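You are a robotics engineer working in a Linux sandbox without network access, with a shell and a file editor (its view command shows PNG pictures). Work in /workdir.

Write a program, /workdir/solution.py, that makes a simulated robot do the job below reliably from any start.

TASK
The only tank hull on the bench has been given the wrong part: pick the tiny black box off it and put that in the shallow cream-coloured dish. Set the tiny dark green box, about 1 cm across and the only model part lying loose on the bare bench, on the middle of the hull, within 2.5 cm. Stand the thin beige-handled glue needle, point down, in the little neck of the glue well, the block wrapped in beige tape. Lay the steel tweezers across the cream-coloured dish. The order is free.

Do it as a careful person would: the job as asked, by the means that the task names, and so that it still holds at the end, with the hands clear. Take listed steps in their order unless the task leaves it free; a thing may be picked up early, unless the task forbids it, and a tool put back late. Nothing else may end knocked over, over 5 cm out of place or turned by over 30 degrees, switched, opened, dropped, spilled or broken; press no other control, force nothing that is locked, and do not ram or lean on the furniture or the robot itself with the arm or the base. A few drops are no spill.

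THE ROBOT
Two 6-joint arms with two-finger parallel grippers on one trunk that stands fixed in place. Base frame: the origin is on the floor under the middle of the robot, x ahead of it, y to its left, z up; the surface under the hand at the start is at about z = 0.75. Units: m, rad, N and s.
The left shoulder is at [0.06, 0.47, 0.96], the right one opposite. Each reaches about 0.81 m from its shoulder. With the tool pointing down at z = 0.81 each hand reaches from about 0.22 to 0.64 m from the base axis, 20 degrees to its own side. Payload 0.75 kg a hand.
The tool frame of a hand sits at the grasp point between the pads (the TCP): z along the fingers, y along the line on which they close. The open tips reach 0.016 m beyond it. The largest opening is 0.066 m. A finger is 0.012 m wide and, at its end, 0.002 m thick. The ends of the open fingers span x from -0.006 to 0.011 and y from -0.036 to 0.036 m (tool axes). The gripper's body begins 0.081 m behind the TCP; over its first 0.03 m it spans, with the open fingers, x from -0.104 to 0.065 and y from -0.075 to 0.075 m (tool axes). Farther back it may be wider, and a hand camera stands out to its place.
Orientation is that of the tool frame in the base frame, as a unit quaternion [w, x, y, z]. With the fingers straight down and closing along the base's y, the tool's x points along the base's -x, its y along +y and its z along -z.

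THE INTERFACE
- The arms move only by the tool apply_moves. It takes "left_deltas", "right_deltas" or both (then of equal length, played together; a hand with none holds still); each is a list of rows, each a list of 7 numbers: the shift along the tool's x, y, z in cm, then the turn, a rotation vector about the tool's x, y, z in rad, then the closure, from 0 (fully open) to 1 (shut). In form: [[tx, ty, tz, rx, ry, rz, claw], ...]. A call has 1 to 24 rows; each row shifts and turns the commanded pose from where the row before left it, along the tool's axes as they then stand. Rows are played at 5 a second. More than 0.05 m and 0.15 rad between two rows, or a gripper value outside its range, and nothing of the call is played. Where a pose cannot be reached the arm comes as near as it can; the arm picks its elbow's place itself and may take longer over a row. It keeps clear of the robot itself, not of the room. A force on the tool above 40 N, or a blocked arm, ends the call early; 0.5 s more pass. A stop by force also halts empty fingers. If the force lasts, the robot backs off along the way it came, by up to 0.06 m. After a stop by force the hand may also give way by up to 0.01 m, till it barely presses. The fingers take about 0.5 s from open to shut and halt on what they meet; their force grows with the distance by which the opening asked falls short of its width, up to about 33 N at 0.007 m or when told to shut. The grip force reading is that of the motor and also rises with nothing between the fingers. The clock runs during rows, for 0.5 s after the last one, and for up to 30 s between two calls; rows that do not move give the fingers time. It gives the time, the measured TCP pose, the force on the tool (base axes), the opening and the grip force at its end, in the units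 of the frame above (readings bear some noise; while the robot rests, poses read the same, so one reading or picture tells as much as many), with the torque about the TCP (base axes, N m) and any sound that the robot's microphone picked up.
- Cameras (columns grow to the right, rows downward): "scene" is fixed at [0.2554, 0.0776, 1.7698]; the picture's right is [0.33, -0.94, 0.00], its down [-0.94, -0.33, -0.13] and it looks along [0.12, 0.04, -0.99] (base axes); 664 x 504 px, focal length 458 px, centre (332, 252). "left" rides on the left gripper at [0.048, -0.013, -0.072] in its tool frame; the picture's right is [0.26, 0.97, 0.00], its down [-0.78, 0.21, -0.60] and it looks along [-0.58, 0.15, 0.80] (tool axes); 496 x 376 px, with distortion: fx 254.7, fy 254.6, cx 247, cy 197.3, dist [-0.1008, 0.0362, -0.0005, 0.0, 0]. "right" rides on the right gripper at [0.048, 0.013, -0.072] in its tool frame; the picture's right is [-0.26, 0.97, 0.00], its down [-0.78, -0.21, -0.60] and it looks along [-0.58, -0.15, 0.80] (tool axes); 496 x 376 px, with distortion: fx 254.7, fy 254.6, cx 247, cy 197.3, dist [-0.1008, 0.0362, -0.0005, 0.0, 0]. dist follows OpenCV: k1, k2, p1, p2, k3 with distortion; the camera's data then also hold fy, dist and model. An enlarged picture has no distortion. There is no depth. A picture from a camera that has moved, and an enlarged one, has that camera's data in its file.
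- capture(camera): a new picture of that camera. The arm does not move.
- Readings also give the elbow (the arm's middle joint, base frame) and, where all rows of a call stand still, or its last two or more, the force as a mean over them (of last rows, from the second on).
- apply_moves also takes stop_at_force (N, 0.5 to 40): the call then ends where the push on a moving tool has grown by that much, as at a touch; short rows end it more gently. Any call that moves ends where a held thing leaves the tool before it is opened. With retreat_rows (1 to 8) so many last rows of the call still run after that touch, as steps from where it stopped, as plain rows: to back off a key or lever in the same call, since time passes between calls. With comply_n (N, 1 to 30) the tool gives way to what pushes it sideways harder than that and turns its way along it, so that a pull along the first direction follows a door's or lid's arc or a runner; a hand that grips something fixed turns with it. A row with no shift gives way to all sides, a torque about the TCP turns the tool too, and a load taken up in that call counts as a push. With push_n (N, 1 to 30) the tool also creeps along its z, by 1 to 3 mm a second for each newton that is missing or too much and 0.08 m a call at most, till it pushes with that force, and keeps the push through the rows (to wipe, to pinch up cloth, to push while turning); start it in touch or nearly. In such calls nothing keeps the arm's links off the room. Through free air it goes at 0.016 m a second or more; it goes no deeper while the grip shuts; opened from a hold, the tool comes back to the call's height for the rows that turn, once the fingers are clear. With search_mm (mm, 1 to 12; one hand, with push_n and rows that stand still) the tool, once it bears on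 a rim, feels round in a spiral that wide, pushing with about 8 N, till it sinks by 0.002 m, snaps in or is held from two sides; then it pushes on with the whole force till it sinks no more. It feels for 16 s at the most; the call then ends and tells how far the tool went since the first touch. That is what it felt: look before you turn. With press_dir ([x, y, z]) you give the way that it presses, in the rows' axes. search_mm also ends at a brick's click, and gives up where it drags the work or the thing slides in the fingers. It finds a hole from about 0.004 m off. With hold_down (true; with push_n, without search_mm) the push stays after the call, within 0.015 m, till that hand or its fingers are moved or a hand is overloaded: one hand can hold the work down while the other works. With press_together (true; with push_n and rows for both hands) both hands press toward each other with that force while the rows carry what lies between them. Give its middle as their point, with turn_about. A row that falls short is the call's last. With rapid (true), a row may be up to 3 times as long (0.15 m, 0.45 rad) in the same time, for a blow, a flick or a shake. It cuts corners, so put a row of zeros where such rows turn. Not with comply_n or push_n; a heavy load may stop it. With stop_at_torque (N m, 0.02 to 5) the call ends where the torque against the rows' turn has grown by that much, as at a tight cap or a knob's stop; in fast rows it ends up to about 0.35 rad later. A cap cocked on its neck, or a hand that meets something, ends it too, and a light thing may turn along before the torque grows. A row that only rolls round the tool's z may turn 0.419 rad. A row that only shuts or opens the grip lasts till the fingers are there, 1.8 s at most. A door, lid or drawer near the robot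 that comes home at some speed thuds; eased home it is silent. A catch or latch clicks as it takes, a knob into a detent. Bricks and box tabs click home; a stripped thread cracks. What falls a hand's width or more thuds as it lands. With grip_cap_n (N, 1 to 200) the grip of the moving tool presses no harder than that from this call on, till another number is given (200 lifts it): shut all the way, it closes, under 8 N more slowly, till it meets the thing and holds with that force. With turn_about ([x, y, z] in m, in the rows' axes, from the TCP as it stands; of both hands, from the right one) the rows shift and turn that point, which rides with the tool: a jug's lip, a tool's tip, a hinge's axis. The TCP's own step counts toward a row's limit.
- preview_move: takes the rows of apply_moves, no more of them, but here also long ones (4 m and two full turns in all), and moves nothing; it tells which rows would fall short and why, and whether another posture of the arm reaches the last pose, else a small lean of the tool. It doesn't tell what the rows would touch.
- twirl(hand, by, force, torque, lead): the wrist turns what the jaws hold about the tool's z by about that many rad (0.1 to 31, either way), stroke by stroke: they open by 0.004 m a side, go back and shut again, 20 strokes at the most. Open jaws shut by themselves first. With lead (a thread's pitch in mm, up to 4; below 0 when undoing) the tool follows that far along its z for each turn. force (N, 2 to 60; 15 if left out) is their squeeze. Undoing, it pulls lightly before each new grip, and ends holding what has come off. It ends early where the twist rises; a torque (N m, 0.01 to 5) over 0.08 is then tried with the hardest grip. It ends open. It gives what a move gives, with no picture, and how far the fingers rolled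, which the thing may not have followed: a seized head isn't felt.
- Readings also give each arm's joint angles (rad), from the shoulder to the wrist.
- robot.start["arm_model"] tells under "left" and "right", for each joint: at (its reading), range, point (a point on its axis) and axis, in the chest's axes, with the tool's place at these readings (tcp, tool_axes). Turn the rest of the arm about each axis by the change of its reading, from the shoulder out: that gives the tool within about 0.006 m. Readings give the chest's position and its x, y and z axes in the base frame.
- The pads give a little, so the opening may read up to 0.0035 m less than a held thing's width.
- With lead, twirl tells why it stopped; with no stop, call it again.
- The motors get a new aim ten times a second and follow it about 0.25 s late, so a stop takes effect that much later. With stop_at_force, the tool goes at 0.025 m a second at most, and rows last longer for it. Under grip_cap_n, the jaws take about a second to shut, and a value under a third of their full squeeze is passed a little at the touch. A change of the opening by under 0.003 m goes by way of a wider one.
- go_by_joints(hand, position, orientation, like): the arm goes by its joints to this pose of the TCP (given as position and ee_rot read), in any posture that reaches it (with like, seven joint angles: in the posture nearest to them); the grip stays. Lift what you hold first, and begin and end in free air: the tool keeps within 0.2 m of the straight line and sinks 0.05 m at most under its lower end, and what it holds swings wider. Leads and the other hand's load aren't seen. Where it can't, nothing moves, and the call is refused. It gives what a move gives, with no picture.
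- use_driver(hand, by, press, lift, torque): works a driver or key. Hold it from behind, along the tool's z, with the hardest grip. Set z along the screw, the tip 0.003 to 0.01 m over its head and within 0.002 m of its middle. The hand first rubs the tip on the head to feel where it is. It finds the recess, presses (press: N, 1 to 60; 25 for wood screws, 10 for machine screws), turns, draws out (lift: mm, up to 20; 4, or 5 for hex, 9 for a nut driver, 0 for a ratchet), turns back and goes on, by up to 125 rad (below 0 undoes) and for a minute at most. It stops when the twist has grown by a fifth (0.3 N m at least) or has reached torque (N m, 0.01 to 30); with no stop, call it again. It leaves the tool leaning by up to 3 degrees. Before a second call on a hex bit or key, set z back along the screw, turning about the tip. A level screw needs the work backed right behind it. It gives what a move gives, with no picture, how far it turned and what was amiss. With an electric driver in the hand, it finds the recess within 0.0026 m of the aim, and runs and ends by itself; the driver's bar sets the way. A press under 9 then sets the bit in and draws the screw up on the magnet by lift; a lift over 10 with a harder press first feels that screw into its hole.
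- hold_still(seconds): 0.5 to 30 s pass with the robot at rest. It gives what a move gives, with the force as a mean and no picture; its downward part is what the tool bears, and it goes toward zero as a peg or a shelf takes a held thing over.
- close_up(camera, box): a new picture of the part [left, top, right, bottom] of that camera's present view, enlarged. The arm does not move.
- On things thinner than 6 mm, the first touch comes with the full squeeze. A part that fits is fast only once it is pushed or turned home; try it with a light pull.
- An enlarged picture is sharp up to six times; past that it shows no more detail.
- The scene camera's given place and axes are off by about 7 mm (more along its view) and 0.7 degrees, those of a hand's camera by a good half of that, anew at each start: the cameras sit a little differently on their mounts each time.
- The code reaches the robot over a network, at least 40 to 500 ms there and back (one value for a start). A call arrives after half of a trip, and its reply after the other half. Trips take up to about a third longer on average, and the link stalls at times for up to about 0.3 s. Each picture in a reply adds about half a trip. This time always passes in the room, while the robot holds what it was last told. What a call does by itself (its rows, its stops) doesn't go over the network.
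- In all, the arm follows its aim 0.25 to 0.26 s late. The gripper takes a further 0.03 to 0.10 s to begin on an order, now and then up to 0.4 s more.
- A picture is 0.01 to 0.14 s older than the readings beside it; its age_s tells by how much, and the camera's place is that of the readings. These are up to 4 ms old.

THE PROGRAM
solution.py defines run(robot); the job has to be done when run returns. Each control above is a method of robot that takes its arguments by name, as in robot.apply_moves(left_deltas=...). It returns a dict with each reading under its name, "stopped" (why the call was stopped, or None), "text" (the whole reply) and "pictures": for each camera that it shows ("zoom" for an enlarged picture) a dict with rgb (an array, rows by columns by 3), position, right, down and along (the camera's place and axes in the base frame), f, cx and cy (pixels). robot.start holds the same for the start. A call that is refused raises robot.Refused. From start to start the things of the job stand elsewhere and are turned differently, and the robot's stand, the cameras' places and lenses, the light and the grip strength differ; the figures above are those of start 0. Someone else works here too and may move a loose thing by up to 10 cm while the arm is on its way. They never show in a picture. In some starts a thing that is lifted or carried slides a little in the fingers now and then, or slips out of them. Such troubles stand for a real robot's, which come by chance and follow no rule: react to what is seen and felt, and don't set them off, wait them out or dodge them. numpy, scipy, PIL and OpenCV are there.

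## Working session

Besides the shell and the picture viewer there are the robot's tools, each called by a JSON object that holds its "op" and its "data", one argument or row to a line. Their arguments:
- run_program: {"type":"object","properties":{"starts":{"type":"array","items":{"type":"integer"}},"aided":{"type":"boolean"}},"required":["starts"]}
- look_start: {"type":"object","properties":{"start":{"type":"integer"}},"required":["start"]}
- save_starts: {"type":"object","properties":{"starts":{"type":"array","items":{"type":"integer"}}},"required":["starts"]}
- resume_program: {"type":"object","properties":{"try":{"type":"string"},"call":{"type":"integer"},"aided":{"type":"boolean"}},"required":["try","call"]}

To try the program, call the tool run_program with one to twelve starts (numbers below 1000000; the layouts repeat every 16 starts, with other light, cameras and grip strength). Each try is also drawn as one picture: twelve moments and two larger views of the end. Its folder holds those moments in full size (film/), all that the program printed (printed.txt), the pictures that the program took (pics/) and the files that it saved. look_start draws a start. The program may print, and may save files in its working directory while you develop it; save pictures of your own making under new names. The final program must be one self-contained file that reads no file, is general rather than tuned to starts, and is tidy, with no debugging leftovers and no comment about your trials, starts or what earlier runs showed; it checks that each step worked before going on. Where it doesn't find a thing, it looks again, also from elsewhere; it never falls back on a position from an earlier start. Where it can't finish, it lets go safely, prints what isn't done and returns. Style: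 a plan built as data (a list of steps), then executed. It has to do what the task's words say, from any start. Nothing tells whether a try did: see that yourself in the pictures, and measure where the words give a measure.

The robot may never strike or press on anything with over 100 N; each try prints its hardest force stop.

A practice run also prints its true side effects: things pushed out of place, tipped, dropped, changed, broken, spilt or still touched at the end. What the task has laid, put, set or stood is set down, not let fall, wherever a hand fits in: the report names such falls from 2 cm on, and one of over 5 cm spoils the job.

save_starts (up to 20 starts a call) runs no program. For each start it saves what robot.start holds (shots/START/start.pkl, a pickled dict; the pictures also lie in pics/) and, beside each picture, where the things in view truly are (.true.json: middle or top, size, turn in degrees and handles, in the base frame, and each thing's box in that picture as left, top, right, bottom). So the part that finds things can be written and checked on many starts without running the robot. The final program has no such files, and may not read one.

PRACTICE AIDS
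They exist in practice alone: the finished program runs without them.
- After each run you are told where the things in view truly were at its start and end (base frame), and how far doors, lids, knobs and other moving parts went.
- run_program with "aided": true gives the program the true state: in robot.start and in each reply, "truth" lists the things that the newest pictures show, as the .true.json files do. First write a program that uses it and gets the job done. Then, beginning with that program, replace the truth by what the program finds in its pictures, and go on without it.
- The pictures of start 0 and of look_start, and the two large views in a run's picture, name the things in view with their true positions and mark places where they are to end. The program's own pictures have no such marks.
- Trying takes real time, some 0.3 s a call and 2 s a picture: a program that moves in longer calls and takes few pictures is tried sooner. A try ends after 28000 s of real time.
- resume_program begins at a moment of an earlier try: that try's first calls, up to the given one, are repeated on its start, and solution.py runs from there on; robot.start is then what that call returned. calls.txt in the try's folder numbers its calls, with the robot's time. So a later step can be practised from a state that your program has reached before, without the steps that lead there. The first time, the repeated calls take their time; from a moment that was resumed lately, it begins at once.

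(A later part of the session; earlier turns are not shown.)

View /workdir/v/a.png

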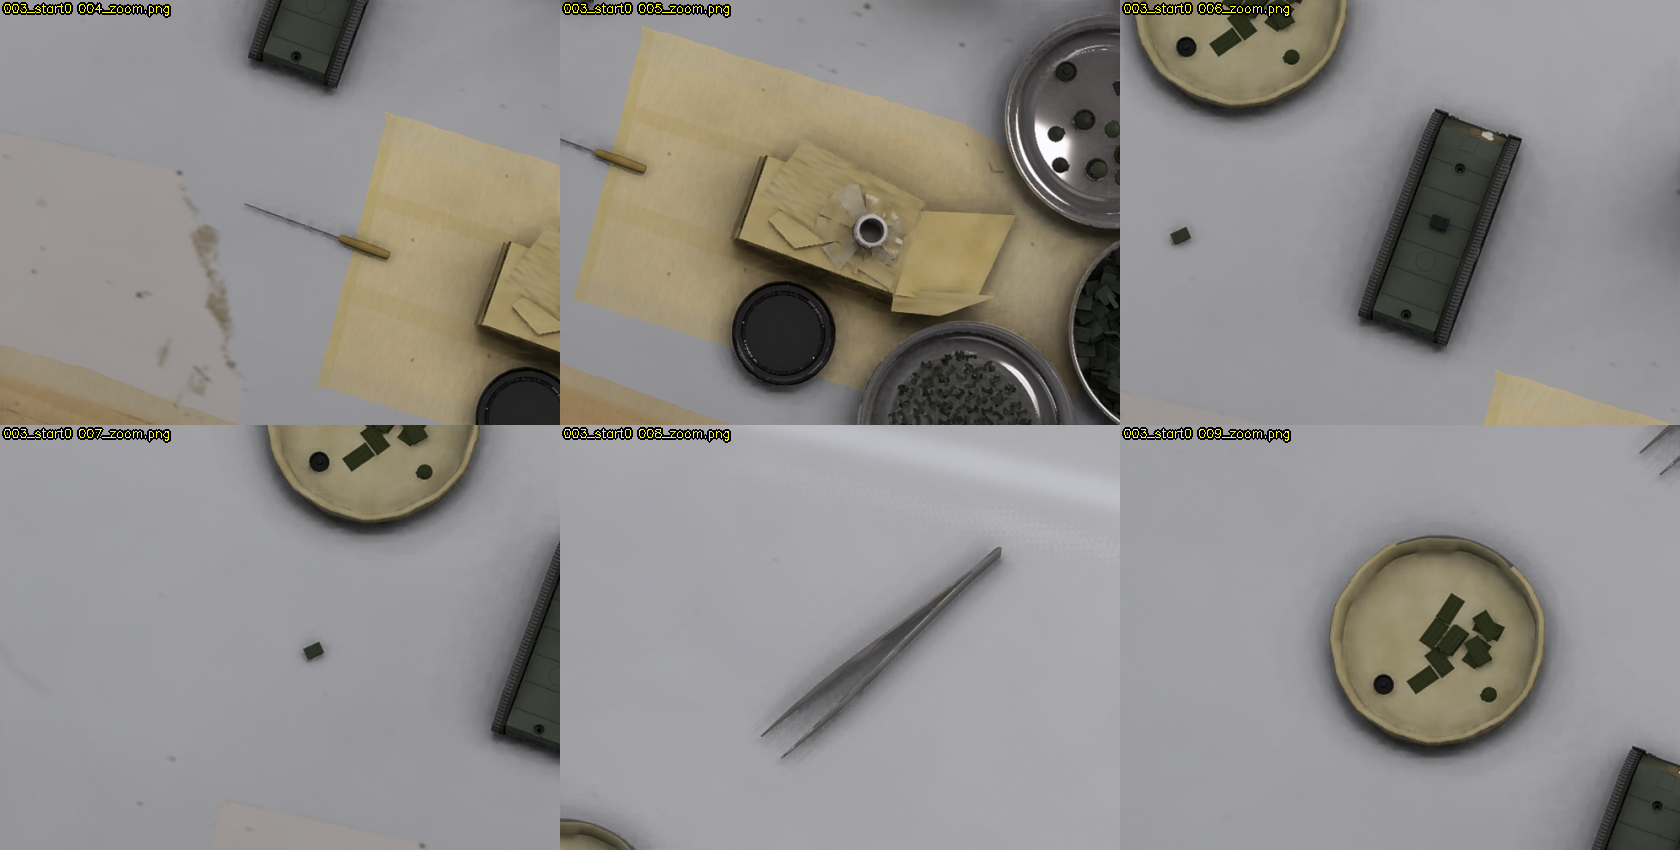

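View /workdir/v/b.png

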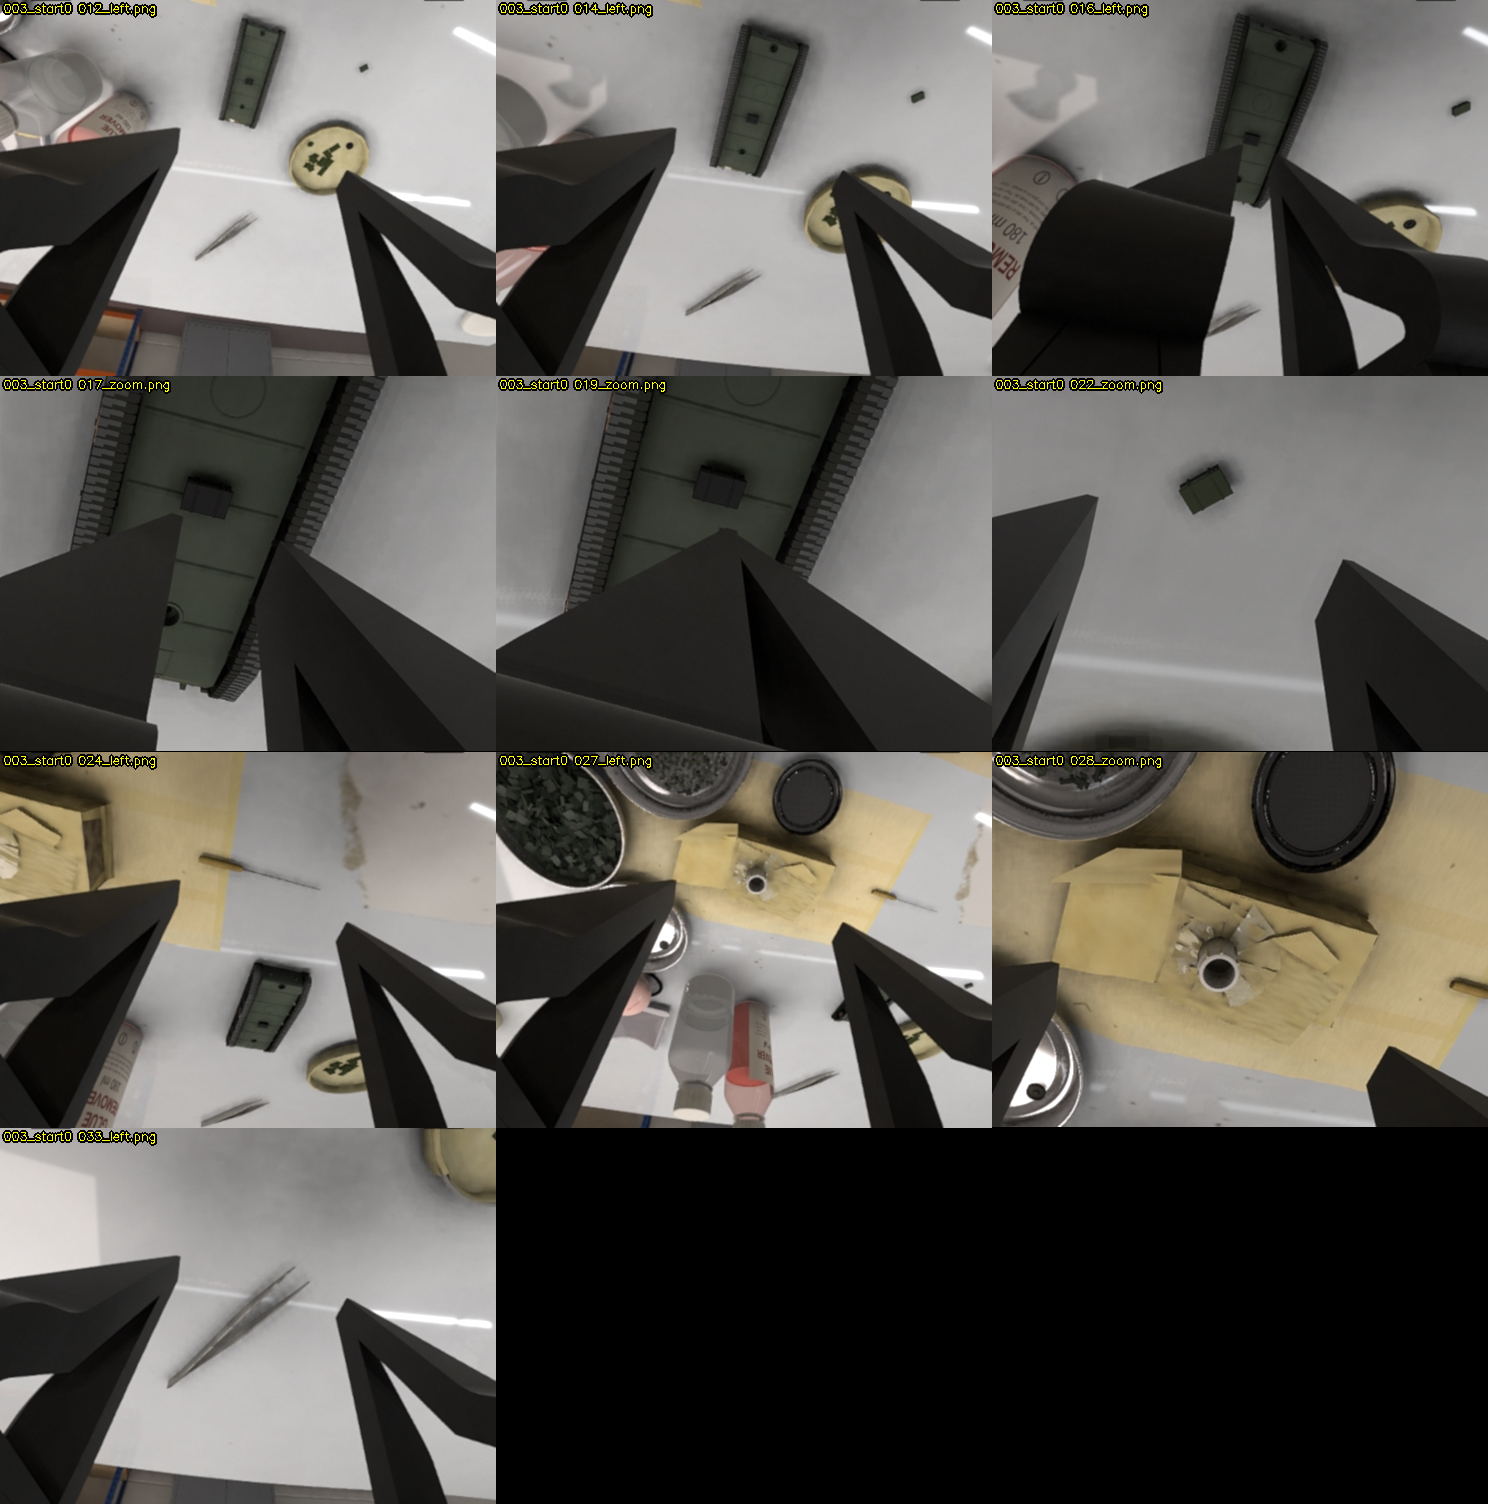

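```bash
cd /workdir; cat > dev/kin.py <<'E'
import numpy as np
from scipy.spatial.transform import Rotation as Rot
J=[0,1,3,4,5,6]
def quat(q): return Rot.from_quat([q[1],q[2],q[3],q[0]]).as_matrix()
def rv(v): return Rot.from_rotvec(v).as_matrix()
def logR(R): return Rot.from_matrix(R).as_rotvec()
class Kin:
    def __init__(s,start,side):
        m=start['arm_model'][side]
        s.at=np.array(m['at'])[J];s.lim=np.array(m['range'])[J]
        s.pt=np.array(m['point'])[J]+start['chest position'];s.ax=np.array(m['axis'])[J];s.ax/=np.linalg.norm(s.ax,axis=1)[:,None]
        s.p0=np.array(m['tcp'])+start['chest position'];s.R0=Rot.from_matrix(np.array(m['tool_axes']).T).as_matrix()
    def fk(s,q):
        R=np.eye(3);t=np.zeros(3);A=[];P=[]
        for a,p,d in zip(s.ax,s.pt,q-s.at):
            A.append(R@a);P.append(R@p+t)
            r=rv(a*d);t=t+R@(p-r@p);R=R@r
        p=R@s.p0+t;A=np.array(A);P=np.array(P)
        return p,R@s.R0,np.vstack([np.cross(A,p-P).T,A.T])
    def ik(s,p,R,q):
        q=np.array(q,float)
        for _ in range(30):
            a,B,Jm=s.fk(q);e=np.r_[p-a,logR(R@B.T)]
            d=np.linalg.solve(Jm.T@Jm+1e-6*np.eye(6),Jm.T@e);q=q+d*min(1,0.4/(abs(d).max()+1e-12))
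            if abs(d).max()<1e-7:break
        return q
E
cat > solution.py <<'E'
import numpy as np, time, pickle
from scipy.spatial.transform import Rotation as Rot
def quat(q): return Rot.from_quat([q[1],q[2],q[3],q[0]]).as_matrix()
def rv(v): return Rot.from_rotvec(v).as_matrix()
DOWN=np.diag([-1.,1,-1])
LOG=[]
def proj(p,X):
    d=np.array(X)-p['position']
    return np.array([p['cx']+p['f']*(d@p['right'])/(d@p['along']),p['cy']+p['f']*(d@p['down'])/(d@p['along'])])
class Arm:
    def __init__(s,robot,side):
        s.r=robot;s.side=side;s.last=robot.start
        s.p=np.array(s.last[side+'_position']);s.R=quat(s.last[side+'_ee_rot']);s.c=0
    def go(s,p,R=None,c=None,step=0.03,still=0,tag='',**kw):
        R=s.R if R is None else R; c=s.c if c is None else c
        p=np.array(p,float)
        w=Rot.from_matrix(s.R.T@R).as_rotvec()
        n=int(max(1,np.ceil(np.linalg.norm(p-s.p)/step),np.ceil(np.linalg.norm(w)/0.12)))
        rows=[];Rc=s.R
        for i in range(n):
            rows.append(list(Rc.T@(p-s.p)/n*100)+list(w/n)+[c]);Rc=Rc@rv(w/n)
        rows+=[[0]*6+[c]]*still
        s.last=s.r.apply_moves(**{s.side+'_deltas':[[float(v) for v in r] for r in rows]},**kw)
        s.p,s.R,s.c=p,R,c
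        LOG.append(('go',s.side,tag,p,R,s.last))
        return s.last
def run(robot):
    LOG.append(('start',robot.start))
    L=Arm(robot,'left');R=Arm(robot,'right')
    R.go([0.33,-0.35,1.0],DOWN)
    L.go([0.25,0.55,1.0],DOWN)
    sc=robot.capture(camera='scene');LOG.append(('scene',sc));sc=sc['pictures']['scene']
    for X in ([0.32,0.05,.75],[0.32,0.28,.75],[0.52,0.05,.75],[0.52,0.28,.75]):
        u=proj(sc,X);k=sc['f']/458
        LOG.append(('zoom',robot.close_up(camera='scene',box=[int(u[0]-100*k),int(u[1]-76*k),int(u[0]+100*k),int(u[1]+76*k)])))
    def cap(): LOG.append(('cap',robot.capture(camera='left')))
    L.go([0.36,0.18,0.95],DOWN);cap()
    rng=np.random.default_rng(0)
    for i in range(24):
        p=[rng.uniform(.28,.37),rng.uniform(.1,.26),rng.uniform(.84,.92)]
        L.go(p,rv([0,0,rng.uniform(-1.7,0.3)])@rv([rng.uniform(-.2,.2),rng.uniform(-.3,.3),0])@DOWN,tag='big');cap()
    L.go([0.33,0.17,0.84],DOWN,tag='big');cap()
    for i in range(4): L.go(L.p,tag='still');
    cap()
    for ax in range(3):
        for d in [1]*6+[-1]*12+[1]*6:
            e=np.zeros(3);e[ax]=d*0.003
            L.go(L.p+e,tag='s%d'%ax)
            if ax<3 and len(LOG)%2: cap()
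    for ax in range(3):
        for d in [1]*4+[-1]*8+[1]*4:
            e=np.zeros(3);e[ax]=d*0.015
            L.go(L.p,rv(e)@L.R,tag='r%d'%ax)
            cap()
    pickle.dump(LOG,open('log.pkl','wb'))
E
```

```text
(no output)
```

{"op": "run_program", "data": {
  "starts": [0,5],
  "aided": true
}}

```text
start 0: the program ran to its end; ended at 182 s after 303 calls; force stops 0; side effects: none; picture: runs/004_start0/film.png
truly, at the start (base frame, m): glue needle middle [0.32, 0.136, 0.752], turned 0.0 degrees; taped glue well middle [0.327, 0.0, 0.769], turned -90.0 degrees; stowage box middle [0.43, 0.17, 0.765], turned -90.0 degrees; dish flaps top [0.495, 0.288, 0.751], turned 132.0 degrees; stowage box middle [0.388, 0.277, 0.751], turned -45.0 degrees; glue-stained reject hull middle [0.43, 0.17, 0.759], turned 0.0 degrees; steel tweezers middle [0.668, 0.197, 0.754], turned 152.0 degrees; taped flap dish middle [0.495, 0.288, 0.756], turned 132.0 degrees; lid middle [0.474, -0.002, 0.868], turned 70.0 degrees; lid middle [0.5, 0.05, 0.878], turned -134.0 degrees; glue bottle middle [0.474, -0.002, 0.811], turned 70.0 degrees; glue remover bottle middle [0.5, 0.05, 0.816], turned -134.0 degrees; hatch cover middle [0.383, -0.066, 0.752], turned -90.0 degrees; hatch cover middle [0.395, -0.06, 0.752], turned -50.0 degrees; black dipping cap middle [0.274, 0.023, 0.754], turned -90.0 degrees; hatch cover middle [0.404, -0.069, 0.755], turned -20.0 degrees
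truly, at the end (base frame, m): glue needle middle [0.32, 0.136, 0.752], turned 0.0 degrees; taped glue well middle [0.327, 0.0, 0.769], turned -90.0 degrees; stowage box middle [0.43, 0.17, 0.765], turned -90.0 degrees; dish flaps top [0.495, 0.288, 0.751], turned 132.0 degrees; stowage box middle [0.388, 0.277, 0.751], turned -45.0 degrees; glue-stained reject hull middle [0.43, 0.17, 0.759], turned 0.0 degrees; steel tweezers middle [0.668, 0.197, 0.754], turned 152.0 degrees; taped flap dish middle [0.495, 0.288, 0.756], turned 132.0 degrees; black dipping cap middle [0.274, 0.023, 0.754], turned -90.0 degrees; hatch cover middle [0.481, 0.259, 0.752], turned 132.0 degrees; glue remover bottle middle [0.5, 0.05, 0.816], turned -134.0 degrees; mud flap middle [0.477, 0.289, 0.752], turned -34.0 degrees; lid middle [0.5, 0.05, 0.878], turned -134.0 degrees; spare wheel middle [0.469, 0.305, 0.753], turned 132.0 degrees; mud flap middle [0.498, 0.27, 0.754], turned -129.0 degrees; mud flap middle [0.497, 0.271, 0.752], turned 164.0 degrees

start 5: the program crashed; ended at 7 s after 7 calls; force stops 0; side effects: none; picture: runs/004_start5/film.png
truly, at the start (base frame, m): glue needle middle [0.32, 0.136, 0.752], turned 0.0 degrees; taped glue well middle [0.327, 0.0, 0.769], turned -90.0 degrees; stowage box middle [0.43, 0.17, 0.765], turned -90.0 degrees; dish flaps top [0.557, 0.276, 0.751], turned 151.0 degrees; stowage box middle [0.288, 0.228, 0.751], turned 104.0 degrees; glue-stained reject hull middle [0.43, 0.17, 0.759], turned 0.0 degrees; steel tweezers middle [0.443, 0.113, 0.754], turned 175.0 degrees; taped flap dish middle [0.557, 0.276, 0.756], turned 151.0 degrees; lid middle [0.474, -0.002, 0.868], turned 70.0 degrees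; black dipping cap middle [0.274, 0.023, 0.754], turned -90.0 degrees; lid middle [0.5, 0.05, 0.878], turned -134.0 degrees; hook dish middle [0.261, -0.063, 0.757], turned -90.0 degrees; hatch cover middle [0.383, -0.066, 0.752], turned -90.0 degrees; glue bottle middle [0.474, -0.002, 0.811], turned 70.0 degrees; hatch cover middle [0.395, -0.06, 0.752], turned -50.0 degrees; hatch cover middle [0.387, -0.082, 0.755], turned 110.0 degrees
truly, at the end (base frame, m): glue needle middle [0.32, 0.136, 0.752], turned 0.0 degrees; taped glue well middle [0.327, 0.0, 0.769], turned -90.0 degrees; stowage box middle [0.43, 0.17, 0.765], turned -90.0 degrees; dish flaps top [0.557, 0.276, 0.751], turned 151.0 degrees; glue-stained reject hull middle [0.43, 0.17, 0.759], turned 0.0 degrees; steel tweezers middle [0.443, 0.113, 0.754], turned 175.0 degrees; taped flap dish middle [0.557, 0.276, 0.756], turned 151.0 degrees; hatch dish middle [0.286, -0.221, 0.757], turned -90.0 degrees; plate dish middle [0.33, -0.134, 0.757], turned -90.0 degrees; reject bin middle [0.555, -0.47, 0.813], turned -90.0 degrees; hatch cover middle [0.414, -0.112, 0.752], turned -90.0 degrees; hatch cover middle [0.405, -0.105, 0.755], turned -90.0 degrees; spare wheel middle [0.404, -0.105, 0.753], turned -90.0 degrees; hatch cover middle [0.387, -0.093, 0.752], turned 30.0 degrees; hatch cover middle [0.396, -0.092, 0.755], turned -80.0 degrees; spare wheel middle [0.397, -0.091, 0.753], turned -90.0 degrees
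Traceback (most recent call last):
  File "solution.py", line 35, in run
    LOG.append(('zoom',robot.close_up(camera='scene',box=[int(u[0]-100*k),int(u[1]-76*k),int(u[0]+100*k),int(u[1]+76*k)])))
                       ~~~~~~~~~~~~~~^^^^^^^^^^^^^^^^^^^^^^^^^^^^^^^^^^^^^^^^^^^^^^^^^^^^^^^^^^^^^^^^^^^^^^^^^^^^^^^^^^^^
Refused: 520 is not a number from 0 to 504
```

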